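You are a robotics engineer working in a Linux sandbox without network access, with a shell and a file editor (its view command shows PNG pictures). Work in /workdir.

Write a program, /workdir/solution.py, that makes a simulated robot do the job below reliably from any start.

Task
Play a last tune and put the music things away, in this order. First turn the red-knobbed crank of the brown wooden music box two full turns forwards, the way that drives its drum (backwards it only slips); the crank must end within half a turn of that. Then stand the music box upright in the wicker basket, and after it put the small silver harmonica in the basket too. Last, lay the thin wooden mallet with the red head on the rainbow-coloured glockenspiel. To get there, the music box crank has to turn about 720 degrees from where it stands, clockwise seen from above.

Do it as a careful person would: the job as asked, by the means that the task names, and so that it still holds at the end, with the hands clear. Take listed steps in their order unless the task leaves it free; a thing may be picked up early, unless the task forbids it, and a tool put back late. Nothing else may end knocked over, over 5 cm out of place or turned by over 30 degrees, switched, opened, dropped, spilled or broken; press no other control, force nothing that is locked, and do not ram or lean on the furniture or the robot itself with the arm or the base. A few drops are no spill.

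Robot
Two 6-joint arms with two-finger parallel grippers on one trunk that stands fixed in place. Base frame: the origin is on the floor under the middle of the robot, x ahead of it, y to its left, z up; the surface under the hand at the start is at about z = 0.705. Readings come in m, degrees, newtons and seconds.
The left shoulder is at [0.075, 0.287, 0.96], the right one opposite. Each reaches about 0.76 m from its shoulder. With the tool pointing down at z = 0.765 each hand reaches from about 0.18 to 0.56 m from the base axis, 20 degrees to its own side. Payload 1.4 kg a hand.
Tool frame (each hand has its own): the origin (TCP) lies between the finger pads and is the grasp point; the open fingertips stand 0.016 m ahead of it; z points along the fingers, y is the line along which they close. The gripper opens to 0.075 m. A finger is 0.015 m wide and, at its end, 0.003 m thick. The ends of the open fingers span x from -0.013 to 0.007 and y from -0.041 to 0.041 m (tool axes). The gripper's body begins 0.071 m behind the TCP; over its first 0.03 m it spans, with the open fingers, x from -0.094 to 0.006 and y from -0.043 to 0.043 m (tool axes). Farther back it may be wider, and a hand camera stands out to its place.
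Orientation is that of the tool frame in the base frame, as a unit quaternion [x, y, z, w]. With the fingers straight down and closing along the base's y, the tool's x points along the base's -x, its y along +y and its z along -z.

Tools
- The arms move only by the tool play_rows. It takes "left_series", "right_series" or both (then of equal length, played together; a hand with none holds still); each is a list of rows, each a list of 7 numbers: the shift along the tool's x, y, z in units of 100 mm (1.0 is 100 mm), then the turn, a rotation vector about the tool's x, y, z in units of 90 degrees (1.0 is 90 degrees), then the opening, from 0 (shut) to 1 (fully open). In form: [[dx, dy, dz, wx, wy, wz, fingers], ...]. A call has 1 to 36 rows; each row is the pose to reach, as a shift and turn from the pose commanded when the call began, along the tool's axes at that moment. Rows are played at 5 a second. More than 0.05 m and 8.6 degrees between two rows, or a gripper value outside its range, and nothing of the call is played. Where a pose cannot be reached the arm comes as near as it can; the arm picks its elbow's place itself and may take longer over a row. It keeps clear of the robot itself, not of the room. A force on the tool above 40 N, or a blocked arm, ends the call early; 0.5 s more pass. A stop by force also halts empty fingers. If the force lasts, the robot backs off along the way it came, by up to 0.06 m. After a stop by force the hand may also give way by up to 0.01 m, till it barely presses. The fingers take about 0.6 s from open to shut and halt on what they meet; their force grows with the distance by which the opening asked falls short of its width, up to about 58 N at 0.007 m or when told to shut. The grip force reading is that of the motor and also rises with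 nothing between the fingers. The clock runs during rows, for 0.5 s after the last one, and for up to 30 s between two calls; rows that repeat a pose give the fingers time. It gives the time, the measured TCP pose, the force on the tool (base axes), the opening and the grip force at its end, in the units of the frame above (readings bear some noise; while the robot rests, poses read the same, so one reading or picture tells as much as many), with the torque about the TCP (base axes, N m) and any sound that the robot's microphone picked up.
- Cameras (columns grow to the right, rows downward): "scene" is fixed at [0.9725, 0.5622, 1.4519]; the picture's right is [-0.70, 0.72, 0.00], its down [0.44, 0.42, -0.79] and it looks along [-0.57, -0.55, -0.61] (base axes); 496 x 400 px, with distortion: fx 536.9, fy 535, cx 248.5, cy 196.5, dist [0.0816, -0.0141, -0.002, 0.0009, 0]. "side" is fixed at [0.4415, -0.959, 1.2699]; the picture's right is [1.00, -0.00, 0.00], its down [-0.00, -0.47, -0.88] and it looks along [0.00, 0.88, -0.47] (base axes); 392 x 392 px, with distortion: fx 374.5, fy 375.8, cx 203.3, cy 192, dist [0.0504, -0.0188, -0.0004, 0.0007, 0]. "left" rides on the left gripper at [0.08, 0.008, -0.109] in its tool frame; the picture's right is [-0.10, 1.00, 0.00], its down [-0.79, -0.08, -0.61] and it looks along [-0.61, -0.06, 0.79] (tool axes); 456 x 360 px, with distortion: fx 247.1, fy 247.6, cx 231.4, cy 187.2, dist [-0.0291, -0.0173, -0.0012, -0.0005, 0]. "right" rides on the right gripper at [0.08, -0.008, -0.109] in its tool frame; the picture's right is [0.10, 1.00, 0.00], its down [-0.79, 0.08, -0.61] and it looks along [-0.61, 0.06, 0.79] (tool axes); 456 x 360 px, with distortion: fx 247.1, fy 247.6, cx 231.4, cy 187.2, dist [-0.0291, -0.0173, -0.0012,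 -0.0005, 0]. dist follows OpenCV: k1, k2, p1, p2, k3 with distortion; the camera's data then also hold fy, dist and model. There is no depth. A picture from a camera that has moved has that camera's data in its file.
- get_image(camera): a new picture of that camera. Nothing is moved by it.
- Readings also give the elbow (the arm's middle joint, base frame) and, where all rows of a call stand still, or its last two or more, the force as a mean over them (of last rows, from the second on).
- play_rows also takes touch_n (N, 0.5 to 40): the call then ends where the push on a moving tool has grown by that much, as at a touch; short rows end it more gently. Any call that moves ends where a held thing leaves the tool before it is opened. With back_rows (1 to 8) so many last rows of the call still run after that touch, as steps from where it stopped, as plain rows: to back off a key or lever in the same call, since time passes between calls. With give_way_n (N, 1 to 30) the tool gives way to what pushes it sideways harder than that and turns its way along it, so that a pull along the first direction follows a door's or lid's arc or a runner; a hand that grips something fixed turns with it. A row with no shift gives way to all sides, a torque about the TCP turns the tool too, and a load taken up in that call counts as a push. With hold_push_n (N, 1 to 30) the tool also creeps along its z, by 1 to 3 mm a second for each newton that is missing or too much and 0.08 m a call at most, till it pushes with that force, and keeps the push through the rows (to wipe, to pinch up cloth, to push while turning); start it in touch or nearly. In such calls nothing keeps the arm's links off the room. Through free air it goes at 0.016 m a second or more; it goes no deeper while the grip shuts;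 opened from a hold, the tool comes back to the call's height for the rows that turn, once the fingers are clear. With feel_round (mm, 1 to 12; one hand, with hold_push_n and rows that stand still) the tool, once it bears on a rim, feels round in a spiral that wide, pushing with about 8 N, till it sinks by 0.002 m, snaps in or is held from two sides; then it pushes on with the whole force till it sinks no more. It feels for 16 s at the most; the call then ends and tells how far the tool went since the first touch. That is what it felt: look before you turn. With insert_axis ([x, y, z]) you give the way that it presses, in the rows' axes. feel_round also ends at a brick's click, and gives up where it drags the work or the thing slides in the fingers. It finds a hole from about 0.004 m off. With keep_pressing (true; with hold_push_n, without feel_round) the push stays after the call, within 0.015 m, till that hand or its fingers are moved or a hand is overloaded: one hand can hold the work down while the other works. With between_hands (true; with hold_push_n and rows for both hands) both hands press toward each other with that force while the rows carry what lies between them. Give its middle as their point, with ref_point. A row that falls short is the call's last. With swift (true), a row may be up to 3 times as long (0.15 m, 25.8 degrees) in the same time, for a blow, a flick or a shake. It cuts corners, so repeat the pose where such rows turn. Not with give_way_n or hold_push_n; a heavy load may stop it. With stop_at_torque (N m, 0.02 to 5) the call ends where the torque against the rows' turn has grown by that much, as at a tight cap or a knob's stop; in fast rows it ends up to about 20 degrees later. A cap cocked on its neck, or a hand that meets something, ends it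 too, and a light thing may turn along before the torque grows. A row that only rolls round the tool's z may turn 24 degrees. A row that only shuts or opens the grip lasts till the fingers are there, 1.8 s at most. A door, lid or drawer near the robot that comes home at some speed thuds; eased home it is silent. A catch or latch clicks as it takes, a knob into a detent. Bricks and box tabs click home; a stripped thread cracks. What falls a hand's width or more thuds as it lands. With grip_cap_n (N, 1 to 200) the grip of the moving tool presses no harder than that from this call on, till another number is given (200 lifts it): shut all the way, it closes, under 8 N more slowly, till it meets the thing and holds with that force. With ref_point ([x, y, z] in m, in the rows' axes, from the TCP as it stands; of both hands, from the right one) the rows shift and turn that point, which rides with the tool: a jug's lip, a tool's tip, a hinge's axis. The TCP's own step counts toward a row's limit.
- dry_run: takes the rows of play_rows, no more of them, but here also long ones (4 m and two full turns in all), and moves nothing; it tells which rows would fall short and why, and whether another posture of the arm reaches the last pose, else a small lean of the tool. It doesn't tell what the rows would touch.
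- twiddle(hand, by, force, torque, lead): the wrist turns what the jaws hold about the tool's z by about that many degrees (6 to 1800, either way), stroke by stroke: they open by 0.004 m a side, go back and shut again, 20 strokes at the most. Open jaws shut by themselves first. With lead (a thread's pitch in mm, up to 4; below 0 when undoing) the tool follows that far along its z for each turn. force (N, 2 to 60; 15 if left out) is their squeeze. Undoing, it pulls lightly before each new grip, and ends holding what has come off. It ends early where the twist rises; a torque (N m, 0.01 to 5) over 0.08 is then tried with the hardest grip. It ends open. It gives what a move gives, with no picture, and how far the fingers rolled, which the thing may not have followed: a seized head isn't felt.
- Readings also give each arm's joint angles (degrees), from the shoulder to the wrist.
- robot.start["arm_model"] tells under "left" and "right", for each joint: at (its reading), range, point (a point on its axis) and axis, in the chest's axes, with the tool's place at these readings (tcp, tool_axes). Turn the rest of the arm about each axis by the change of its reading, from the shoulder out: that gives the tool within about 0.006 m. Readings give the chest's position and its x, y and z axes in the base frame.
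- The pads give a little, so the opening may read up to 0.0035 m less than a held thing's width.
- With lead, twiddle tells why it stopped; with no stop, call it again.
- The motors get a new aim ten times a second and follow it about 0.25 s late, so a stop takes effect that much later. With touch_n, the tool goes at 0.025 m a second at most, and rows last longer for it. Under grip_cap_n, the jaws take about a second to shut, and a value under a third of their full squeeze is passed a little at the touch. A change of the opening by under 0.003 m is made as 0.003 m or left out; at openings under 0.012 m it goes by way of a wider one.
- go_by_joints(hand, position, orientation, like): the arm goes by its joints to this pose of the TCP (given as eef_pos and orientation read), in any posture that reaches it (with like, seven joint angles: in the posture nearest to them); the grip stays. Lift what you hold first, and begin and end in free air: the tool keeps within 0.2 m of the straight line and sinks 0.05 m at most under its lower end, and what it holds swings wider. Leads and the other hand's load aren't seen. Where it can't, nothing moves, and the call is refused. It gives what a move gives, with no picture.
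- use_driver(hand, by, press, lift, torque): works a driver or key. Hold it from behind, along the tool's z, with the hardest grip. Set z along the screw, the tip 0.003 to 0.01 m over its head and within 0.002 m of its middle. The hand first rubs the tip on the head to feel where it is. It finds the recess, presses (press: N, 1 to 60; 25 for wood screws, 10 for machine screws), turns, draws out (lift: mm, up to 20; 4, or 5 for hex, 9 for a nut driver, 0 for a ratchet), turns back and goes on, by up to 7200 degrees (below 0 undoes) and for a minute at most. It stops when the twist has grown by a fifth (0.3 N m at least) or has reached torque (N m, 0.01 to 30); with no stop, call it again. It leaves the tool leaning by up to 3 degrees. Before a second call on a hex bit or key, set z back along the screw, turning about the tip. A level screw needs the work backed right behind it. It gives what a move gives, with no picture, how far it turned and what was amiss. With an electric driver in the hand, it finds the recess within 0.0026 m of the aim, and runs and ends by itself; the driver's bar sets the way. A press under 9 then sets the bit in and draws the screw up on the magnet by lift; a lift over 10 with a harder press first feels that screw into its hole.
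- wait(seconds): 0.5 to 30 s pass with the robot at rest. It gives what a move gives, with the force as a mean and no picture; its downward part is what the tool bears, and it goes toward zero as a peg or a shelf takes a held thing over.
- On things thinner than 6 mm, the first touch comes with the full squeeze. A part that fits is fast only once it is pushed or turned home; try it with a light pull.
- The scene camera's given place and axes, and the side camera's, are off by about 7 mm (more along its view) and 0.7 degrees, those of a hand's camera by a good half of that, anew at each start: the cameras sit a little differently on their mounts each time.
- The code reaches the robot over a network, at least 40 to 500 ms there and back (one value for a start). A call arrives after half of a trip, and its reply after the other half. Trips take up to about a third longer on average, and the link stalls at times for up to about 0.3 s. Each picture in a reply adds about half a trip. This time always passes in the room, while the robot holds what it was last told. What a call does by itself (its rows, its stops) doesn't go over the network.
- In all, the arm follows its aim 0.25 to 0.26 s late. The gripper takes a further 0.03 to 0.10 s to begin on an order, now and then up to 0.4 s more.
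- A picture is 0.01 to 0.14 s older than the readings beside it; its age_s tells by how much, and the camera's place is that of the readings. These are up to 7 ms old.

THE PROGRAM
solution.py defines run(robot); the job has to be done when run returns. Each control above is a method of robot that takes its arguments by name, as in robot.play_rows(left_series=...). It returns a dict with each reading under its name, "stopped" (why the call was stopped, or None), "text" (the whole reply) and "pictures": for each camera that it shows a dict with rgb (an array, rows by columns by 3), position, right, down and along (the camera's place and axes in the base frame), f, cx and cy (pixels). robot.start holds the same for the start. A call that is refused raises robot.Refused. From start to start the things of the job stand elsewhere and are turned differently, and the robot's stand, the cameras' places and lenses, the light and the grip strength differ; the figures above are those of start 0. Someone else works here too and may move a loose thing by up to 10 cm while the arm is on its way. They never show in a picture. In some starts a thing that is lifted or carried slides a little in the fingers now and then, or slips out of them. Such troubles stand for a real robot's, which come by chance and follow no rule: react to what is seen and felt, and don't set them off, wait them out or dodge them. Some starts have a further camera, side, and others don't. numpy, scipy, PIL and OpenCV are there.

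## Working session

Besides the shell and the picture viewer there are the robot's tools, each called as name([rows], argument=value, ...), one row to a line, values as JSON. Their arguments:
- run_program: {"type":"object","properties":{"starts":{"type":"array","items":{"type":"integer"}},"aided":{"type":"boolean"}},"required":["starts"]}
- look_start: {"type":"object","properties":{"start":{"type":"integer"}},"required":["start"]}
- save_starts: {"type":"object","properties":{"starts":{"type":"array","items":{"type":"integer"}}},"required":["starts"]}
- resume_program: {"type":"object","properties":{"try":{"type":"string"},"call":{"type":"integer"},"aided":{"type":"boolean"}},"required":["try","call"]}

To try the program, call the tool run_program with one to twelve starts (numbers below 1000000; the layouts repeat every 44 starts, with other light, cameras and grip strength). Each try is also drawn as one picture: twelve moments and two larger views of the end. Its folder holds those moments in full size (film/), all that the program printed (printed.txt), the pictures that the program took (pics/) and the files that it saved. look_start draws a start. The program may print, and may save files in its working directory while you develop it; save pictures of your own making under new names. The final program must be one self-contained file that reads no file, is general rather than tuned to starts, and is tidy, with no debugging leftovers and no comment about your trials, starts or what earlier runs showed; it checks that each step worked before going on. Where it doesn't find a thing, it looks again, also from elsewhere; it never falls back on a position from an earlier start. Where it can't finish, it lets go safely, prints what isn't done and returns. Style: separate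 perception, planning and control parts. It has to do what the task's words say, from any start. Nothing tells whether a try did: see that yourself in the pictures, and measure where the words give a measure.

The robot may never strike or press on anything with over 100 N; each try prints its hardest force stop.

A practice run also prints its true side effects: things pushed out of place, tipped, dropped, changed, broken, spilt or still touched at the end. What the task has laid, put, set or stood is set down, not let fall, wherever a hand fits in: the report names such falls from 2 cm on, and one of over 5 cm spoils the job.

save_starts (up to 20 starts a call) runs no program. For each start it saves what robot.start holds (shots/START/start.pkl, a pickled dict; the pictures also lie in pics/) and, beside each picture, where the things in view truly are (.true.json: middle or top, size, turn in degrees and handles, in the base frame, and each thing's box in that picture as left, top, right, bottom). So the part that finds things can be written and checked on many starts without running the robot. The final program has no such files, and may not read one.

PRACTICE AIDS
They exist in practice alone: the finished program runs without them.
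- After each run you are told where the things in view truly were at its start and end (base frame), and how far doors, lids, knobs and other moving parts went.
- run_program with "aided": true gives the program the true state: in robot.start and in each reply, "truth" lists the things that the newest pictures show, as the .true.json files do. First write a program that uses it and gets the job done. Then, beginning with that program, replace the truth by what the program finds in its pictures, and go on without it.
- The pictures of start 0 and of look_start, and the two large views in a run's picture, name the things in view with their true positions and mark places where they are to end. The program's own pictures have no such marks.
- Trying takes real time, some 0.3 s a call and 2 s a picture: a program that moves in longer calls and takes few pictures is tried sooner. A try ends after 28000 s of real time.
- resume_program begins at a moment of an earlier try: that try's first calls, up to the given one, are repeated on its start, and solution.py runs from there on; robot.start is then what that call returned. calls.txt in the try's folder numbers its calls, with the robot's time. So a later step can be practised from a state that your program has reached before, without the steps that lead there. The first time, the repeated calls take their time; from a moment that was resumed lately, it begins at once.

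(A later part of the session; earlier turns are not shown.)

```bash
cd /workdir; mkdir -p v dev; cat > dev/mont.py <<'E'
import pickle,sys,numpy as np,cv2
def load(s): return pickle.load(open(f'/workdir/shots/{s}/start.pkl','rb'))
def mont(ims,cols,w=456,h=360):
    rows=(len(ims)+cols-1)//cols
    M=np.zeros((rows*h,cols*w,3),np.uint8)
    for i,im in enumerate(ims):
        s=min(w/im.shape[1],h/im.shape[0]); im=cv2.resize(im,None,fx=s,fy=s,interpolation=cv2.INTER_AREA if s<1 else cv2.INTER_CUBIC)
        im=im[:h,:w]
        M[(i//cols)*h:(i//cols)*h+im.shape[0],(i%cols)*w:(i%cols)*w+im.shape[1]]=im
    return M
def save(n,im): cv2.imwrite('/workdir/v/'+n+'.png',im[...,::-1])
if __name__=='__main__':
    for k in range(0,20,4):
        ims=[]
        for s in range(k,k+4):
            d=load(s)
            for c in ['scene','right','left','side']:
                im=d['pictures'][c]['rgb'].copy() if c in d['pictures'] else np.zeros((10,10,3),np.uint8)
                cv2.putText(im,f'{s} {c}',(5,15),0,.5,(255,255,0)); ims.append(im)
        save(f'm{k}',mont(ims,4))
E
python3 dev/mont.py
python3 - <<'E'
import json,glob,pickle
for s in range(20):
    T={}
    for f in glob.glob(f'shots/{s}/pics/*.true.json'):
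        for t in json.load(open(f))['things']: T[t['name']]=t
    d=pickle.load(open(f'shots/{s}/start.pkl','rb'))
    print(s,d['left_eef_pos'],d['right_eef_pos'],d['chest position'],list(d['pictures']))
    for n,t in T.items():
        print('   ',n,{k:v for k,v in t.items() if k in('centre','size','yaw','pivot','handles','foot_top_z','top')})
E
```

```text
0 [0.259, 0.0854, 1.0256] [0.315, -0.2372, 1.0265] [-0.0, 0.0002, 0.9601] ['scene', 'right', 'left', 'side']
    music box crank {'centre': [0.365, -0.095, 0.812], 'handles': [[0.366, -0.092, 0.816]], 'pivot': [0.348, -0.119, 0.783]}
    music box {'centre': [0.341, -0.149, 0.744], 'size': [0.14, 0.09, 0.078], 'yaw': 56.0, 'foot_top_z': [0.705, 0.783]}
    basket {'top': [0.569, 0.172, 0.713], 'size': [0.302, 0.192], 'yaw': 49.0}
    harmonica {'centre': [0.26, 0.149, 0.715], 'size': [0.102, 0.028, 0.021], 'yaw': -14.0, 'foot_top_z': [0.705, 0.726]}
    wicker basket {'centre': [0.569, 0.172, 0.77], 'size': [0.36, 0.25, 0.13], 'yaw': 49.0, 'foot_top_z': [0.705, 0.835]}
    glockenspiel mallet {'centre': [0.318, -0.415, 0.713], 'size': [0.2, 0.024, 0.024], 'yaw': 100.0, 'foot_top_z': [0.697, 0.729]}
    toy glockenspiel {'centre': [0.46, -0.384, 0.718], 'size': [0.22, 0.125, 0.026], 'yaw': -90.0, 'foot_top_z': [0.705, 0.73]}
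    music box drum {'centre': [0.328, -0.149, 0.769], 'pivot': [0.332, -0.143, 0.769]}
    blue stacking ring {'centre': [0.585, -0.214, 0.714], 'size': [0.06, 0.06, 0.018], 'yaw': -90.0, 'foot_top_z': [0.705, 0.723]}
    blue cylinder block {'centre': [0.608, -0.337, 0.724], 'size': [0.034, 0.034, 0.038], 'yaw': -73.0, 'foot_top_z': [0.705, 0.743]}
    red cube block {'centre': [0.63, -0.284, 0.721], 'size': [0.032, 0.032, 0.032], 'yaw': -90.0, 'foot_top_z': [0.705, 0.737]}
1 [0.2946, 0.1539, 1.026] [0.3973, -0.3004, 0.8847] [0.0, -0.0001, 0.9601] ['scene', 'right', 'left', 'side']
    music box crank {'centre': [0.624, 0.038, 0.812], 'handles': [[0.624, 0.041, 0.816]], 'pivot': [0.624, 0.009, 0.783]}
    music box {'centre': [0.635, -0.02, 0.744], 'size': [0.14, 0.09, 0.078], 'yaw': 90.0, 'foot_top_z': [0.705, 0.783]}
    basket {'top': [0.82, 0.282, 0.713], 'size': [0.302, 0.192], 'yaw': -26.0}
    harmonica {'centre': [0.374, 0.313, 0.715], 'size': [0.102, 0.028, 0.021], 'yaw': 146.0, 'foot_top_z': [0.705, 0.726]}
    wicker basket {'centre': [0.82, 0.282, 0.77], 'size': [0.36, 0.25, 0.13], 'yaw': -26.0, 'foot_top_z': [0.705, 0.835]}
    glockenspiel mallet {'centre': [0.511, -0.15, 0.713], 'size': [0.2, 0.024, 0.024], 'yaw': 70.0, 'foot_top_z': [0.697, 0.729]}
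    toy glockenspiel {'centre': [0.655, -0.24, 0.718], 'size': [0.22, 0.125, 0.026], 'yaw': -90.0, 'foot_top_z': [0.705, 0.73]}
    middle birch drawer {'centre': [0.481, -0.278, 0.591], 'handles': [[0.3, -0.277, 0.61]]}
    music box drum {'centre': [0.624, -0.027, 0.769], 'pivot': [0.624, -0.02, 0.769]}
    green hexagon block {'centre': [0.803, -0.299, 0.724], 'size': [0.039, 0.034, 0.038], 'yaw': -39.0, 'foot_top_z': [0.705, 0.743]}
    blue cylinder block {'centre': [0.803, -0.193, 0.724], 'size': [0.034, 0.034, 0.038], 'yaw': -73.0, 'foot_top_z': [0.705, 0.743]}
2 [0.2975, 0.3835, 1.0259] [0.3973, -0.3029, 0.8842] [-0.0, -0.0001, 0.9601] ['scene', 'right', 'left', 'side']
    music box crank {'centre': [0.45, 0.228, 0.812], 'handles': [[0.45, 0.231, 0.816]], 'pivot': [0.451, 0.199, 0.783]}
    music box {'centre': [0.463, 0.17, 0.744], 'size': [0.14, 0.09, 0.078], 'yaw': 92.0, 'foot_top_z': [0.705, 0.783]}
    basket {'top': [0.6, 0.435, 0.713], 'size': [0.302, 0.192], 'yaw': 0.0}
    harmonica {'centre': [0.375, 0.489, 0.715], 'size': [0.102, 0.028, 0.021], 'yaw': 78.0, 'foot_top_z': [0.705, 0.726]}
    wicker basket {'centre': [0.6, 0.435, 0.77], 'size': [0.36, 0.25, 0.13], 'yaw': 0.0, 'foot_top_z': [0.705, 0.835]}
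    glockenspiel mallet {'centre': [0.421, -0.153, 0.713], 'size': [0.2, 0.024, 0.024], 'yaw': -74.0, 'foot_top_z': [0.697, 0.729]}
    toy glockenspiel {'centre': [0.56, -0.105, 0.718], 'size': [0.22, 0.125, 0.026], 'yaw': -90.0, 'foot_top_z': [0.705, 0.73]}
    middle birch drawer {'centre': [0.481, -0.328, 0.591], 'handles': [[0.3, -0.327, 0.61]]}
    music box drum {'centre': [0.452, 0.163, 0.769], 'pivot': [0.452, 0.17, 0.769]}
    green hexagon block {'centre': [0.708, -0.164, 0.724], 'size': [0.039, 0.034, 0.038], 'yaw': -39.0, 'foot_top_z': [0.705, 0.743]}
    yellow triangle block {'centre': [0.735, -0.108, 0.724], 'size': [0.039, 0.034, 0.038], 'yaw': -56.0, 'foot_top_z': [0.705, 0.743]}
    blue cylinder block {'centre': [0.708, -0.058, 0.724], 'size': [0.034, 0.034, 0.038], 'yaw': -73.0, 'foot_top_z': [0.705, 0.743]}
3 [0.2989, 0.1447, 1.0263] [0.2609, -0.4616, 1.0237] [-0.0, -0.0002, 0.9601] ['scene', 'right', 'left', 'side']
    music box crank {'centre': [0.426, -0.11, 0.812], 'handles': [[0.423, -0.111, 0.816]], 'pivot': [0.452, -0.097, 0.783]}
    music box {'centre': [0.473, -0.074, 0.744], 'size': [0.14, 0.09, 0.078], 'yaw': -153.0, 'foot_top_z': [0.705, 0.783]}
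    basket {'top': [0.645, 0.257, 0.713], 'size': [0.302, 0.192], 'yaw': 71.0}
    harmonica {'centre': [0.347, 0.292, 0.715], 'size': [0.102, 0.028, 0.021], 'yaw': -154.0, 'foot_top_z': [0.705, 0.726]}
    wicker basket {'centre': [0.645, 0.257, 0.77], 'size': [0.36, 0.25, 0.13], 'yaw': 71.0, 'foot_top_z': [0.705, 0.835]}
    glockenspiel mallet {'centre': [0.289, -0.16, 0.713], 'size': [0.2, 0.024, 0.024], 'yaw': 92.0, 'foot_top_z': [0.697, 0.729]}
    toy glockenspiel {'centre': [0.493, -0.281, 0.718], 'size': [0.22, 0.125, 0.026], 'yaw': -73.0, 'foot_top_z': [0.705, 0.73]}
    music box drum {'centre': [0.484, -0.081, 0.769], 'pivot': [0.478, -0.084, 0.769]}
4 [0.284, 0.174, 1.0262] [0.3953, -0.2997, 0.8843] [0.0001, -0.0001, 0.9599] ['scene', 'right', 'left', 'side']
    music box crank {'centre': [0.526, -0.048, 0.812], 'handles': [[0.524, -0.05, 0.816]], 'pivot': [0.542, -0.023, 0.783]}
    music box {'centre': [0.549, 0.007, 0.744], 'size': [0.14, 0.09, 0.078], 'yaw': -124.0, 'foot_top_z': [0.705, 0.783]}
    basket {'top': [0.578, 0.318, 0.713], 'size': [0.302, 0.192], 'yaw': -8.0}
    harmonica {'centre': [0.332, 0.255, 0.715], 'size': [0.102, 0.028, 0.021], 'yaw': -94.0, 'foot_top_z': [0.705, 0.726]}
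    wicker basket {'centre': [0.578, 0.318, 0.77], 'size': [0.36, 0.25, 0.13], 'yaw': -8.0, 'foot_top_z': [0.705, 0.835]}
    glockenspiel mallet {'centre': [0.415, -0.162, 0.713], 'size': [0.2, 0.024, 0.024], 'yaw': 82.0, 'foot_top_z': [0.697, 0.729]}
    toy glockenspiel {'centre': [0.573, -0.208, 0.718], 'size': [0.22, 0.125, 0.026], 'yaw': 83.0, 'foot_top_z': [0.705, 0.73]}
    middle birch drawer {'centre': [0.481, -0.378, 0.591], 'handles': [[0.3, -0.377, 0.61]]}
    green hexagon block {'centre': [0.708, -0.261, 0.724], 'size': [0.039, 0.034, 0.038], 'yaw': -39.0, 'foot_top_z': [0.705, 0.743]}
    music box drum {'centre': [0.562, 0.007, 0.769], 'pivot': [0.558, 0.001, 0.769]}
    blue cylinder block {'centre': [0.708, -0.155, 0.724], 'size': [0.034, 0.034, 0.038], 'yaw': -73.0, 'foot_top_z': [0.705, 0.743]}
    yellow triangle block {'centre': [0.735, -0.205, 0.724], 'size': [0.039, 0.034, 0.038], 'yaw': -56.0, 'foot_top_z': [0.705, 0.743]}
    red cube block {'centre': [0.73, -0.102, 0.721], 'size': [0.032, 0.032, 0.032], 'yaw': -90.0, 'foot_top_z': [0.705, 0.737]}
    blue stacking ring {'centre': [0.685, -0.032, 0.714], 'size': [0.06, 0.06, 0.018], 'yaw': -90.0, 'foot_top_z': [0.705, 0.723]}
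5 [0.2584, 0.0854, 1.027] [0.2512, -0.1088, 1.0265] [-0.0, 0.0001, 0.9599] ['scene', 'right', 'left', 'side']
    music box crank {'centre': [0.512, -0.033, 0.812], 'handles': [[0.515, -0.034, 0.816]], 'pivot': [0.484, -0.028, 0.783]}
    music box {'centre': [0.453, -0.033, 0.744], 'size': [0.14, 0.09, 0.078], 'yaw': -11.0, 'foot_top_z': [0.705, 0.783]}
    basket {'top': [0.652, 0.269, 0.713], 'size': [0.302, 0.192], 'yaw': -93.0}
    harmonica {'centre': [0.324, 0.242, 0.715], 'size': [0.102, 0.028, 0.021], 'yaw': -96.0, 'foot_top_z': [0.705, 0.726]}
    wicker basket {'centre': [0.652, 0.269, 0.77], 'size': [0.36, 0.25, 0.13], 'yaw': -93.0, 'foot_top_z': [0.705, 0.835]}
    glockenspiel mallet {'centre': [0.336, -0.296, 0.713], 'size': [0.2, 0.024, 0.024], 'yaw': 52.0, 'foot_top_z': [0.697, 0.729]}
    toy glockenspiel {'centre': [0.51, -0.287, 0.718], 'size': [0.22, 0.125, 0.026], 'yaw': -90.0, 'foot_top_z': [0.705, 0.73]}
    music box drum {'centre': [0.448, -0.021, 0.769], 'pivot': [0.455, -0.022, 0.769]}
6 [0.3193, 0.23, 1.0264] [0.2598, -0.0784, 1.0268] [-0.0001, -0.0, 0.9599] ['scene', 'right', 'left', 'side']
    music box crank {'centre': [0.554, 0.003, 0.812], 'handles': [[0.557, 0.003, 0.816]], 'pivot': [0.525, 0.006, 0.783]}
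    music box {'centre': [0.495, -0.002, 0.744], 'size': [0.14, 0.09, 0.078], 'yaw': -6.0, 'foot_top_z': [0.705, 0.783]}
    basket {'top': [0.589, 0.358, 0.713], 'size': [0.302, 0.192], 'yaw': -80.0}
    harmonica {'centre': [0.301, 0.409, 0.715], 'size': [0.102, 0.028, 0.021], 'yaw': -96.0, 'foot_top_z': [0.705, 0.726]}
    wicker basket {'centre': [0.589, 0.358, 0.77], 'size': [0.36, 0.25, 0.13], 'yaw': -80.0, 'foot_top_z': [0.705, 0.835]}
    glockenspiel mallet {'centre': [0.31, -0.006, 0.713], 'size': [0.2, 0.024, 0.024], 'yaw': -109.0, 'foot_top_z': [0.697, 0.729]}
    toy glockenspiel {'centre': [0.517, -0.262, 0.718], 'size': [0.22, 0.125, 0.026], 'yaw': -68.0, 'foot_top_z': [0.705, 0.73]}
    music box drum {'centre': [0.489, 0.01, 0.769], 'pivot': [0.496, 0.009, 0.769]}
7 [0.3029, 0.298, 1.0255] [0.2828, -0.2738, 1.0259] [0.0001, -0.0001, 0.96] ['scene', 'right', 'left', 'side']
    music box crank {'centre': [0.433, -0.29, 0.812], 'handles': [[0.432, -0.292, 0.816]], 'pivot': [0.451, -0.267, 0.783]}
    music box {'centre': [0.46, -0.237, 0.744], 'size': [0.14, 0.09, 0.078], 'yaw': -127.0, 'foot_top_z': [0.705, 0.783]}
    basket {'top': [0.585, 0.253, 0.713], 'size': [0.302, 0.192], 'yaw': -15.0}
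    harmonica {'centre': [0.266, -0.02, 0.715], 'size': [0.102, 0.028, 0.021], 'yaw': 159.0, 'foot_top_z': [0.705, 0.726]}
    wicker basket {'centre': [0.585, 0.253, 0.77], 'size': [0.36, 0.25, 0.13], 'yaw': -15.0, 'foot_top_z': [0.705, 0.835]}
    glockenspiel mallet {'centre': [0.272, -0.329, 0.713], 'size': [0.2, 0.024, 0.024], 'yaw': 134.0, 'foot_top_z': [0.697, 0.729]}
    toy glockenspiel {'centre': [0.444, -0.452, 0.718], 'size': [0.22, 0.125, 0.026], 'yaw': -81.0, 'foot_top_z': [0.705, 0.73]}
    music box drum {'centre': [0.473, -0.238, 0.769], 'pivot': [0.469, -0.244, 0.769]}
    blue stacking ring {'centre': [0.585, -0.207, 0.714], 'size': [0.06, 0.06, 0.018], 'yaw': -90.0, 'foot_top_z': [0.705, 0.723]}
    middle birch drawer {'centre': [0.381, -0.278, 0.591], 'handles': [[0.2, -0.278, 0.61]]}
    blue cylinder block {'centre': [0.608, -0.33, 0.724], 'size': [0.034, 0.034, 0.038], 'yaw': -73.0, 'foot_top_z': [0.705, 0.743]}
8 [0.2523, 0.1057, 1.0263] [0.296, -0.152, 1.0266] [0.0, -0.0, 0.9599] ['scene', 'right', 'left', 'side']
    music box crank {'centre': [0.534, -0.102, 0.812], 'handles': [[0.533, -0.1, 0.816]], 'pivot': [0.547, -0.129, 0.783]}
    music box {'centre': [0.569, -0.15, 0.744], 'size': [0.14, 0.09, 0.078], 'yaw': 115.0, 'foot_top_z': [0.705, 0.783]}
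    basket {'top': [0.686, 0.213, 0.713], 'size': [0.302, 0.192], 'yaw': -75.0}
    harmonica {'centre': [0.366, 0.143, 0.715], 'size': [0.102, 0.028, 0.021], 'yaw': -80.0, 'foot_top_z': [0.705, 0.726]}
    wicker basket {'centre': [0.686, 0.213, 0.77], 'size': [0.36, 0.25, 0.13], 'yaw': -75.0, 'foot_top_z': [0.705, 0.835]}
    glockenspiel mallet {'centre': [0.421, -0.248, 0.713], 'size': [0.2, 0.024, 0.024], 'yaw': -82.0, 'foot_top_z': [0.697, 0.729]}
    toy glockenspiel {'centre': [0.562, -0.426, 0.718], 'size': [0.22, 0.125, 0.026], 'yaw': -66.0, 'foot_top_z': [0.705, 0.73]}
    music box drum {'centre': [0.562, -0.161, 0.769], 'pivot': [0.559, -0.155, 0.769]}
9 [0.3065, 0.2982, 1.0267] [0.3141, -0.2373, 1.0264] [-0.0001, 0.0, 0.9598] ['scene', 'right', 'left', 'side']
    music box crank {'centre': [0.45, -0.262, 0.812], 'handles': [[0.447, -0.263, 0.816]], 'pivot': [0.478, -0.254, 0.783]}
    music box {'centre': [0.503, -0.236, 0.744], 'size': [0.14, 0.09, 0.078], 'yaw': -165.0, 'foot_top_z': [0.705, 0.783]}
    basket {'top': [0.736, 0.156, 0.713], 'size': [0.302, 0.192], 'yaw': -80.0}
    harmonica {'centre': [0.396, 0.044, 0.715], 'size': [0.102, 0.028, 0.021], 'yaw': -95.0, 'foot_top_z': [0.705, 0.726]}
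    wicker basket {'centre': [0.736, 0.156, 0.77], 'size': [0.36, 0.25, 0.13], 'yaw': -80.0, 'foot_top_z': [0.705, 0.835]}
    glockenspiel mallet {'centre': [0.344, -0.24, 0.713], 'size': [0.2, 0.024, 0.024], 'yaw': 73.0, 'foot_top_z': [0.697, 0.729]}
    toy glockenspiel {'centre': [0.558, -0.46, 0.718], 'size': [0.22, 0.125, 0.026], 'yaw': 61.0, 'foot_top_z': [0.705, 0.73]}
    music box drum {'centre': [0.513, -0.245, 0.769], 'pivot': [0.506, -0.247, 0.769]}
10 [0.2923, 0.1602, 1.0257] [0.256, -0.0912, 1.0269] [0.0001, -0.0002, 0.9601] ['scene', 'right', 'left', 'side']
    music box crank {'centre': [0.609, 0.038, 0.812], 'handles': [[0.609, 0.041, 0.816]], 'pivot': [0.609, 0.009, 0.783]}
    music box {'centre': [0.62, -0.02, 0.744], 'size': [0.14, 0.09, 0.078], 'yaw': 90.0, 'foot_top_z': [0.705, 0.783]}
    basket {'top': [0.686, 0.371, 0.713], 'size': [0.302, 0.192], 'yaw': 96.0}
    harmonica {'centre': [0.35, 0.222, 0.715], 'size': [0.102, 0.028, 0.021], 'yaw': -68.0, 'foot_top_z': [0.705, 0.726]}
    wicker basket {'centre': [0.686, 0.371, 0.77], 'size': [0.36, 0.25, 0.13], 'yaw': 96.0, 'foot_top_z': [0.705, 0.835]}
    glockenspiel mallet {'centre': [0.418, -0.268, 0.713], 'size': [0.2, 0.024, 0.024], 'yaw': 130.0, 'foot_top_z': [0.697, 0.729]}
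    toy glockenspiel {'centre': [0.64, -0.24, 0.718], 'size': [0.22, 0.125, 0.026], 'yaw': -90.0, 'foot_top_z': [0.705, 0.73]}
    music box drum {'centre': [0.609, -0.027, 0.769], 'pivot': [0.609, -0.02, 0.769]}
    left birch drawer {'centre': [0.381, 0.144, 0.591], 'handles': [[0.2, 0.144, 0.61]]}
11 [0.3062, 0.3, 1.0259] [0.2732, -0.192, 1.0262] [-0.0001, 0.0, 0.9602] ['scene', 'right', 'left', 'side']
    music box crank {'centre': [0.478, -0.15, 0.812], 'handles': [[0.48, -0.148, 0.816]], 'pivot': [0.461, -0.174, 0.783]}
    music box {'centre': [0.454, -0.204, 0.744], 'size': [0.14, 0.09, 0.078], 'yaw': 55.0, 'foot_top_z': [0.705, 0.783]}
    basket {'top': [0.53, 0.207, 0.713], 'size': [0.302, 0.192], 'yaw': -161.0}
    harmonica {'centre': [0.287, -0.056, 0.715], 'size': [0.102, 0.028, 0.021], 'yaw': -68.0, 'foot_top_z': [0.705, 0.726]}
    wicker basket {'centre': [0.53, 0.207, 0.77], 'size': [0.36, 0.25, 0.13], 'yaw': -161.0, 'foot_top_z': [0.705, 0.835]}
    glockenspiel mallet {'centre': [0.359, -0.443, 0.713], 'size': [0.2, 0.024, 0.024], 'yaw': 132.0, 'foot_top_z': [0.697, 0.729]}
    toy glockenspiel {'centre': [0.51, -0.468, 0.718], 'size': [0.22, 0.125, 0.026], 'yaw': -90.0, 'foot_top_z': [0.705, 0.73]}
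    music box drum {'centre': [0.441, -0.204, 0.769], 'pivot': [0.445, -0.198, 0.769]}
12 [0.255, 0.0998, 1.0263] [0.2514, -0.1082, 1.0262] [0.0001, -0.0, 0.9599] ['scene', 'right', 'left', 'side']
    music box crank {'centre': [0.47, 0.005, 0.812], 'handles': [[0.47, 0.007, 0.816]], 'pivot': [0.468, -0.025, 0.783]}
    music box {'centre': [0.478, -0.054, 0.744], 'size': [0.14, 0.09, 0.078], 'yaw': 87.0, 'foot_top_z': [0.705, 0.783]}
    basket {'top': [0.676, 0.225, 0.713], 'size': [0.302, 0.192], 'yaw': -18.0}
    harmonica {'centre': [0.318, 0.188, 0.715], 'size': [0.102, 0.028, 0.021], 'yaw': -115.0, 'foot_top_z': [0.705, 0.726]}
    wicker basket {'centre': [0.676, 0.225, 0.77], 'size': [0.36, 0.25, 0.13], 'yaw': -18.0, 'foot_top_z': [0.705, 0.835]}
    glockenspiel mallet {'centre': [0.414, -0.384, 0.713], 'size': [0.2, 0.024, 0.024], 'yaw': 44.0, 'foot_top_z': [0.697, 0.729]}
    toy glockenspiel {'centre': [0.584, -0.34, 0.718], 'size': [0.22, 0.125, 0.026], 'yaw': -90.0, 'foot_top_z': [0.705, 0.73]}
    music box drum {'centre': [0.467, -0.061, 0.769], 'pivot': [0.467, -0.054, 0.769]}
13 [0.2859, 0.1747, 1.0268] [0.2621, -0.0731, 1.0258] [0.0002, -0.0001, 0.9601] ['scene', 'right', 'left', 'side']
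    music box crank {'centre': [0.291, 0.055, 0.812], 'handles': [[0.291, 0.057, 0.816]], 'pivot': [0.292, 0.025, 0.783]}
    music box {'centre': [0.304, -0.003, 0.744], 'size': [0.14, 0.09, 0.078], 'yaw': 92.0, 'foot_top_z': [0.705, 0.783]}
    basket {'top': [0.513, 0.235, 0.713], 'size': [0.302, 0.192], 'yaw': 89.0}
    harmonica {'centre': [0.282, 0.133, 0.715], 'size': [0.102, 0.028, 0.021], 'yaw': -159.0, 'foot_top_z': [0.705, 0.726]}
    wicker basket {'centre': [0.513, 0.235, 0.77], 'size': [0.36, 0.25, 0.13], 'yaw': 89.0, 'foot_top_z': [0.705, 0.835]}
    glockenspiel mallet {'centre': [0.241, -0.244, 0.713], 'size': [0.2, 0.024, 0.024], 'yaw': 95.0, 'foot_top_z': [0.697, 0.729]}
    toy glockenspiel {'centre': [0.472, -0.211, 0.718], 'size': [0.22, 0.125, 0.026], 'yaw': 95.0, 'foot_top_z': [0.705, 0.73]}
    music box drum {'centre': [0.293, -0.01, 0.769], 'pivot': [0.293, -0.004, 0.769]}
    blue stacking ring {'centre': [0.585, -0.053, 0.714], 'size': [0.06, 0.06, 0.018], 'yaw': -90.0, 'foot_top_z': [0.705, 0.723]}
14 [0.2883, 0.1677, 1.0262] [0.3001, -0.1464, 1.0266] [0.0001, 0.0, 0.96] ['scene', 'right', 'left', 'side']
    music box crank {'centre': [0.491, -0.016, 0.812], 'handles': [[0.492, -0.014, 0.816]], 'pivot': [0.476, -0.042, 0.783]}
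    music box {'centre': [0.47, -0.072, 0.744], 'size': [0.14, 0.09, 0.078], 'yaw': 59.0, 'foot_top_z': [0.705, 0.783]}
    basket {'top': [0.69, 0.263, 0.713], 'size': [0.302, 0.192], 'yaw': 10.0}
    harmonica {'centre': [0.382, 0.177, 0.715], 'size': [0.102, 0.028, 0.021], 'yaw': -17.0, 'foot_top_z': [0.705, 0.726]}
    wicker basket {'centre': [0.69, 0.263, 0.77], 'size': [0.36, 0.25, 0.13], 'yaw': 10.0, 'foot_top_z': [0.705, 0.835]}
    glockenspiel mallet {'centre': [0.354, -0.379, 0.713], 'size': [0.2, 0.024, 0.024], 'yaw': 92.0, 'foot_top_z': [0.697, 0.729]}
    toy glockenspiel {'centre': [0.556, -0.29, 0.718], 'size': [0.22, 0.125, 0.026], 'yaw': -90.0, 'foot_top_z': [0.705, 0.73]}
    music box drum {'centre': [0.457, -0.072, 0.769], 'pivot': [0.461, -0.066, 0.769]}
15 [0.3198, 0.2976, 1.0261] [0.3976, -0.2975, 0.8847] [-0.0, 0.0, 0.96] ['scene', 'right', 'left', 'side']
    music box crank {'centre': [0.445, 0.067, 0.812], 'handles': [[0.444, 0.065, 0.816]], 'pivot': [0.459, 0.093, 0.783]}
    music box {'centre': [0.462, 0.124, 0.744], 'size': [0.14, 0.09, 0.078], 'yaw': -117.0, 'foot_top_z': [0.705, 0.783]}
    basket {'top': [0.5, 0.413, 0.713], 'size': [0.302, 0.192], 'yaw': 0.0}
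    harmonica {'centre': [0.249, 0.382, 0.715], 'size': [0.102, 0.028, 0.021], 'yaw': -177.0, 'foot_top_z': [0.705, 0.726]}
    wicker basket {'centre': [0.5, 0.413, 0.77], 'size': [0.36, 0.25, 0.13], 'yaw': 0.0, 'foot_top_z': [0.705, 0.835]}
    glockenspiel mallet {'centre': [0.272, -0.148, 0.713], 'size': [0.2, 0.024, 0.024], 'yaw': 130.0, 'foot_top_z': [0.697, 0.729]}
    toy glockenspiel {'centre': [0.449, -0.126, 0.718], 'size': [0.22, 0.125, 0.026], 'yaw': -75.0, 'foot_top_z': [0.705, 0.73]}
    green hexagon block {'centre': [0.608, -0.186, 0.724], 'size': [0.039, 0.034, 0.038], 'yaw': -39.0, 'foot_top_z': [0.705, 0.743]}
    yellow triangle block {'centre': [0.635, -0.13, 0.724], 'size': [0.039, 0.034, 0.038], 'yaw': -56.0, 'foot_top_z': [0.705, 0.743]}
    blue cylinder block {'centre': [0.608, -0.08, 0.724], 'size': [0.034, 0.034, 0.038], 'yaw': -73.0, 'foot_top_z': [0.705, 0.743]}
    music box drum {'centre': [0.475, 0.125, 0.769], 'pivot': [0.472, 0.119, 0.769]}
    red cube block {'centre': [0.63, -0.027, 0.721], 'size': [0.032, 0.032, 0.032], 'yaw': -90.0, 'foot_top_z': [0.705, 0.737]}
    blue stacking ring {'centre': [0.585, 0.043, 0.714], 'size': [0.06, 0.06, 0.018], 'yaw': -90.0, 'foot_top_z': [0.705, 0.723]}
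    shape sorter lid {'centre': [0.763, -0.102, 0.794], 'pivot': [0.842, -0.102, 0.791]}
    shape sorter box {'centre': [0.765, -0.102, 0.747], 'size': [0.15, 0.15, 0.085], 'yaw': -90.0, 'foot_top_z': [0.705, 0.79]}
16 [0.3061, 0.2998, 1.0254] [0.3226, -0.2913, 1.0261] [0.0001, 0.0001, 0.9599] ['scene', 'right', 'left', 'side']
    music box crank {'centre': [0.407, -0.2, 0.812], 'handles': [[0.405, -0.201, 0.816]], 'pivot': [0.43, -0.182, 0.783]}
    music box {'centre': [0.447, -0.156, 0.744], 'size': [0.14, 0.09, 0.078], 'yaw': -143.0, 'foot_top_z': [0.705, 0.783]}
    basket {'top': [0.617, 0.203, 0.713], 'size': [0.302, 0.192], 'yaw': 135.0}
    harmonica {'centre': [0.309, 0.175, 0.715], 'size': [0.102, 0.028, 0.021], 'yaw': 146.0, 'foot_top_z': [0.705, 0.726]}
    wicker basket {'centre': [0.617, 0.203, 0.77], 'size': [0.36, 0.25, 0.13], 'yaw': 135.0, 'foot_top_z': [0.705, 0.835]}
    glockenspiel mallet {'centre': [0.323, -0.448, 0.713], 'size': [0.2, 0.024, 0.024], 'yaw': -82.0, 'foot_top_z': [0.697, 0.729]}
    toy glockenspiel {'centre': [0.499, -0.38, 0.718], 'size': [0.22, 0.125, 0.026], 'yaw': -99.0, 'foot_top_z': [0.705, 0.73]}
    music box drum {'centre': [0.459, -0.161, 0.769], 'pivot': [0.454, -0.165, 0.769]}
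    blue stacking ring {'centre': [0.635, -0.224, 0.714], 'size': [0.06, 0.06, 0.018], 'yaw': -90.0, 'foot_top_z': [0.705, 0.723]}
    middle birch drawer {'centre': [0.431, -0.328, 0.591], 'handles': [[0.25, -0.328, 0.61]]}
17 [0.2727, 0.1917, 1.026] [0.2644, -0.0685, 1.0258] [-0.0, 0.0001, 0.9601] ['scene', 'right', 'left', 'side']
    music box crank {'centre': [0.39, 0.07, 0.812], 'handles': [[0.393, 0.071, 0.816]], 'pivot': [0.361, 0.064, 0.783]}
    music box {'centre': [0.335, 0.048, 0.744], 'size': [0.14, 0.09, 0.078], 'yaw': 11.0, 'foot_top_z': [0.705, 0.783]}
    basket {'top': [0.57, 0.276, 0.713], 'size': [0.302, 0.192], 'yaw': -89.0}
    harmonica {'centre': [0.259, 0.33, 0.715], 'size': [0.102, 0.028, 0.021], 'yaw': -111.0, 'foot_top_z': [0.705, 0.726]}
    wicker basket {'centre': [0.57, 0.276, 0.77], 'size': [0.36, 0.25, 0.13], 'yaw': -89.0, 'foot_top_z': [0.705, 0.835]}
    glockenspiel mallet {'centre': [0.236, -0.188, 0.713], 'size': [0.2, 0.024, 0.024], 'yaw': 86.0, 'foot_top_z': [0.697, 0.729]}
    toy glockenspiel {'centre': [0.431, -0.299, 0.718], 'size': [0.22, 0.125, 0.026], 'yaw': -100.0, 'foot_top_z': [0.705, 0.73]}
    music box drum {'centre': [0.326, 0.057, 0.769], 'pivot': [0.333, 0.059, 0.769]}
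    blue stacking ring {'centre': [0.585, -0.048, 0.714], 'size': [0.06, 0.06, 0.018], 'yaw': -90.0, 'foot_top_z': [0.705, 0.723]}
18 [0.255, 0.3013, 1.0253] [0.3974, -0.2975, 0.8848] [0.0001, 0.0, 0.96] ['scene', 'right', 'left', 'side']
    music box crank {'centre': [0.5, 0.099, 0.812], 'handles': [[0.501, 0.097, 0.816]], 'pivot': [0.48, 0.121, 0.783]}
    music box {'centre': [0.453, 0.136, 0.744], 'size': [0.14, 0.09, 0.078], 'yaw': -49.0, 'foot_top_z': [0.705, 0.783]}
    basket {'top': [0.5, 0.439, 0.713], 'size': [0.302, 0.192], 'yaw': 0.0}
    harmonica {'centre': [0.23, 0.424, 0.715], 'size': [0.102, 0.028, 0.021], 'yaw': 78.0, 'foot_top_z': [0.705, 0.726]}
    wicker basket {'centre': [0.5, 0.439, 0.77], 'size': [0.36, 0.25, 0.13], 'yaw': 0.0, 'foot_top_z': [0.705, 0.835]}
    glockenspiel mallet {'centre': [0.299, -0.075, 0.713], 'size': [0.2, 0.024, 0.024], 'yaw': 41.0, 'foot_top_z': [0.697, 0.729]}
    toy glockenspiel {'centre': [0.46, -0.101, 0.718], 'size': [0.22, 0.125, 0.026], 'yaw': -90.0, 'foot_top_z': [0.705, 0.73]}
    green hexagon block {'centre': [0.608, -0.16, 0.724], 'size': [0.039, 0.034, 0.038], 'yaw': -39.0, 'foot_top_z': [0.705, 0.743]}
    yellow triangle block {'centre': [0.635, -0.104, 0.724], 'size': [0.039, 0.034, 0.038], 'yaw': -56.0, 'foot_top_z': [0.705, 0.743]}
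    blue cylinder block {'centre': [0.608, -0.054, 0.724], 'size': [0.034, 0.034, 0.038], 'yaw': -73.0, 'foot_top_z': [0.705, 0.743]}
    music box drum {'centre': [0.457, 0.149, 0.769], 'pivot': [0.461, 0.143, 0.769]}
    red cube block {'centre': [0.63, -0.001, 0.721], 'size': [0.032, 0.032, 0.032], 'yaw': -90.0, 'foot_top_z': [0.705, 0.737]}
    shape sorter lid {'centre': [0.763, -0.076, 0.794], 'pivot': [0.842, -0.076, 0.791]}
    blue stacking ring {'centre': [0.585, 0.069, 0.714], 'size': [0.06, 0.06, 0.018], 'yaw': -90.0, 'foot_top_z': [0.705, 0.723]}
19 [0.3055, 0.2998, 1.0273] [0.3171, -0.2353, 1.0264] [0.0001, 0.0001, 0.9599] ['scene', 'right', 'left', 'side']
    music box crank {'centre': [0.536, -0.098, 0.812], 'handles': [[0.538, -0.098, 0.816]], 'pivot': [0.508, -0.089, 0.783]}
    music box {'centre': [0.477, -0.09, 0.744], 'size': [0.14, 0.09, 0.078], 'yaw': -18.0, 'foot_top_z': [0.705, 0.783]}
    basket {'top': [0.564, 0.2, 0.713], 'size': [0.302, 0.192], 'yaw': 73.0}
    harmonica {'centre': [0.298, 0.131, 0.715], 'size': [0.102, 0.028, 0.021], 'yaw': -169.0, 'foot_top_z': [0.705, 0.726]}
    wicker basket {'centre': [0.564, 0.2, 0.77], 'size': [0.36, 0.25, 0.13], 'yaw': 73.0, 'foot_top_z': [0.705, 0.835]}
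    glockenspiel mallet {'centre': [0.385, -0.423, 0.713], 'size': [0.2, 0.024, 0.024], 'yaw': 91.0, 'foot_top_z': [0.697, 0.729]}
    toy glockenspiel {'centre': [0.5, -0.451, 0.718], 'size': [0.22, 0.125, 0.026], 'yaw': -75.0, 'foot_top_z': [0.705, 0.73]}
    music box drum {'centre': [0.474, -0.077, 0.769], 'pivot': [0.48, -0.08, 0.769]}
    blue stacking ring {'centre': [0.635, -0.252, 0.714], 'size': [0.06, 0.06, 0.018], 'yaw': -90.0, 'foot_top_z': [0.705, 0.723]}
```

View /workdir/v/m0.png

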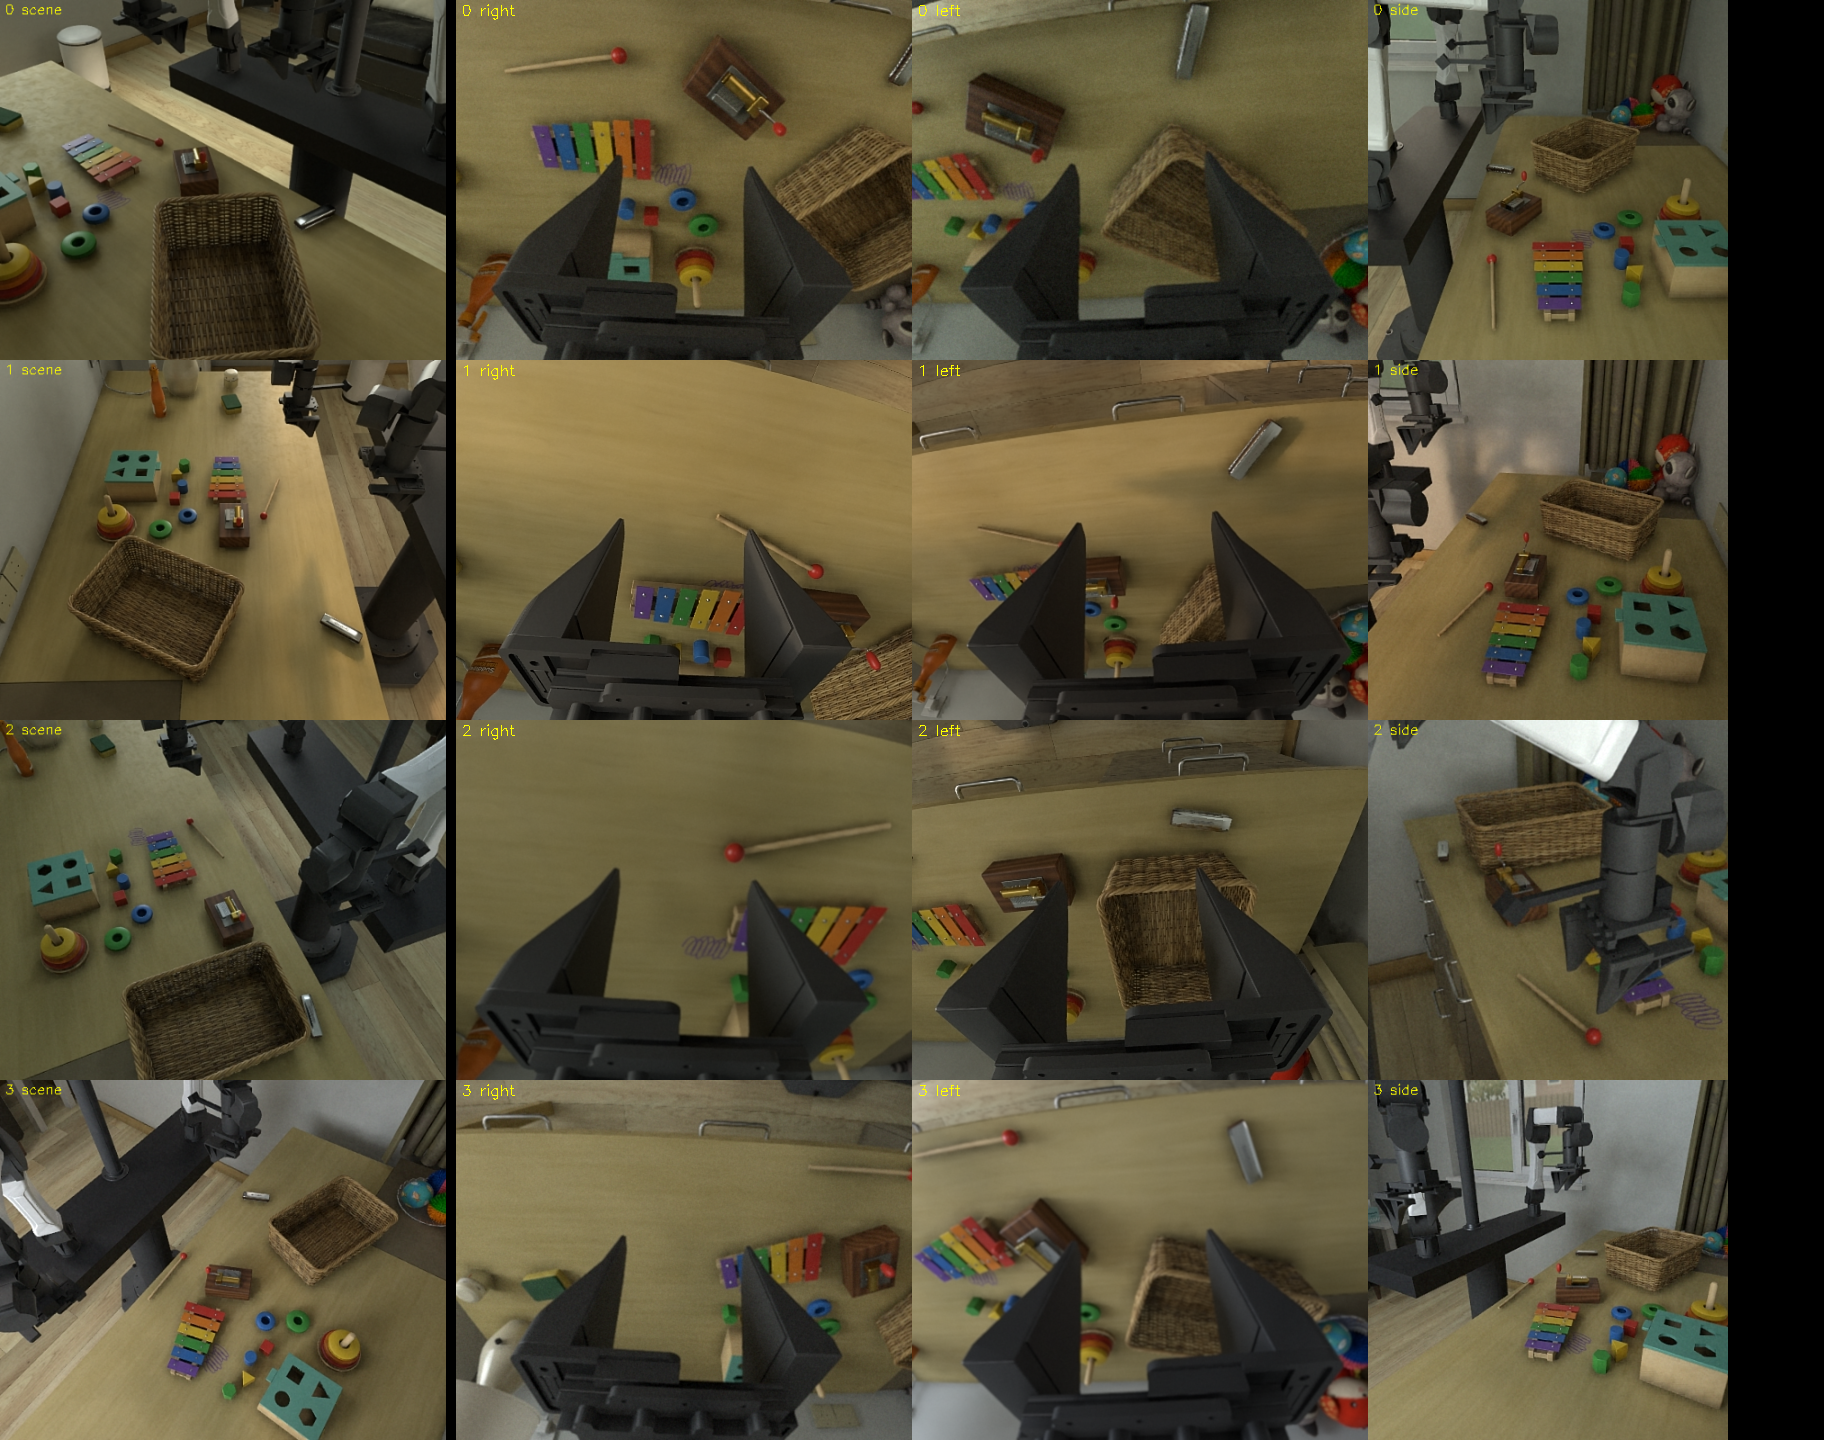

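View /workdir/v/m4.png

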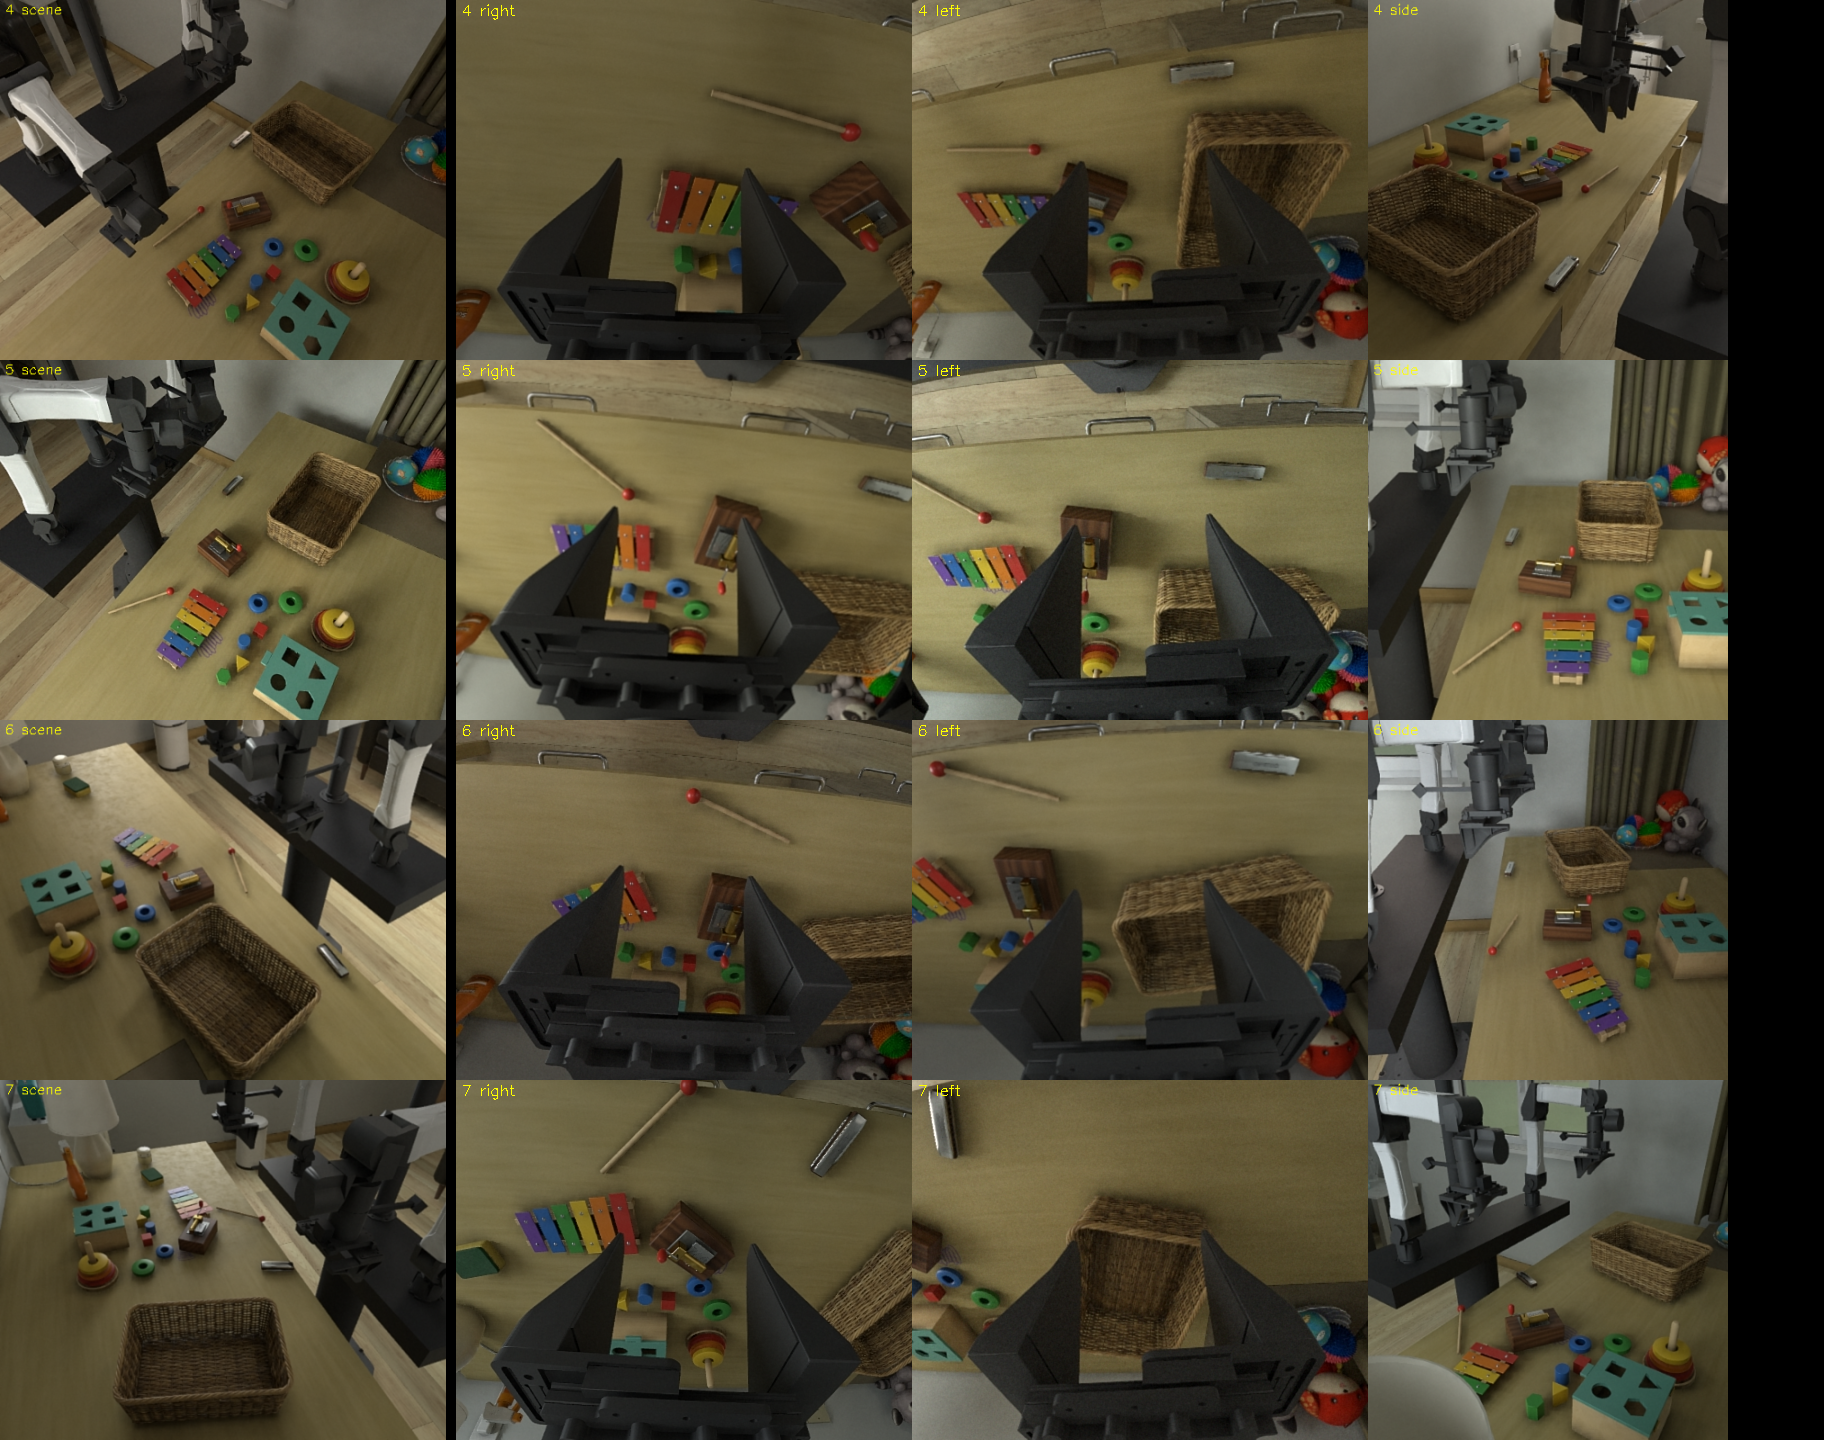

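save_starts(starts=[40,41,42,43,44,45,46,47,48,49,50,51,52,53,54,55,56,57,58,59])

```text
shots/40: start.pkl, pics/000_scene.true.json, pics/000_right.true.json, pics/000_left.true.json, pics/000_side.true.json
shots/41: start.pkl, pics/000_scene.true.json, pics/000_right.true.json, pics/000_left.true.json, pics/000_side.true.json
shots/42: start.pkl, pics/000_scene.true.json, pics/000_right.true.json, pics/000_left.true.json, pics/000_side.true.json
shots/43: start.pkl, pics/000_scene.true.json, pics/000_right.true.json, pics/000_left.true.json, pics/000_side.true.json
shots/44: start.pkl, pics/000_scene.true.json, pics/000_right.true.json, pics/000_left.true.json, pics/000_side.true.json
shots/45: start.pkl, pics/000_scene.true.json, pics/000_right.true.json, pics/000_left.true.json, pics/000_side.true.json
shots/46: start.pkl, pics/000_scene.true.json, pics/000_right.true.json, pics/000_left.true.json, pics/000_side.true.json
shots/47: start.pkl, pics/000_scene.true.json, pics/000_right.true.json, pics/000_left.true.json, pics/000_side.true.json
shots/48: start.pkl, pics/000_scene.true.json, pics/000_right.true.json, pics/000_left.true.json, pics/000_side.true.json
shots/49: start.pkl, pics/000_scene.true.json, pics/000_right.true.json, pics/000_left.true.json, pics/000_side.true.json
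shots/50: start.pkl, pics/000_scene.true.json, pics/000_right.true.json, pics/000_left.true.json, pics/000_side.true.json
shots/51: start.pkl, pics/000_scene.true.json, pics/000_right.true.json, pics/000_left.true.json, pics/000_side.true.json
shots/52: start.pkl, pics/000_scene.true.json, pics/000_right.true.json, pics/000_left.true.json, pics/000_side.true.json
shots/53: start.pkl, pics/000_scene.true.json, pics/000_right.true.json, pics/000_left.true.json, pics/000_side.true.json
shots/54: start.pkl, pics/000_scene.true.json, pics/000_right.true.json, pics/000_left.true.json, pics/000_side.true.json
shots/55: start.pkl, pics/000_scene.true.json, pics/000_right.true.json, pics/000_left.true.json, pics/000_side.true.json
shots/56: start.pkl, pics/000_scene.true.json, pics/000_right.true.json, pics/000_left.true.json, pics/000_side.true.json
shots/57: start.pkl, pics/000_scene.true.json, pics/000_right.true.json, pics/000_left.true.json, pics/000_side.true.json
shots/58: start.pkl, pics/000_scene.true.json, pics/000_right.true.json, pics/000_left.true.json, pics/000_side.true.json
shots/59: start.pkl, pics/000_scene.true.json, pics/000_right.true.json, pics/000_left.true.json, pics/000_side.true.json
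```

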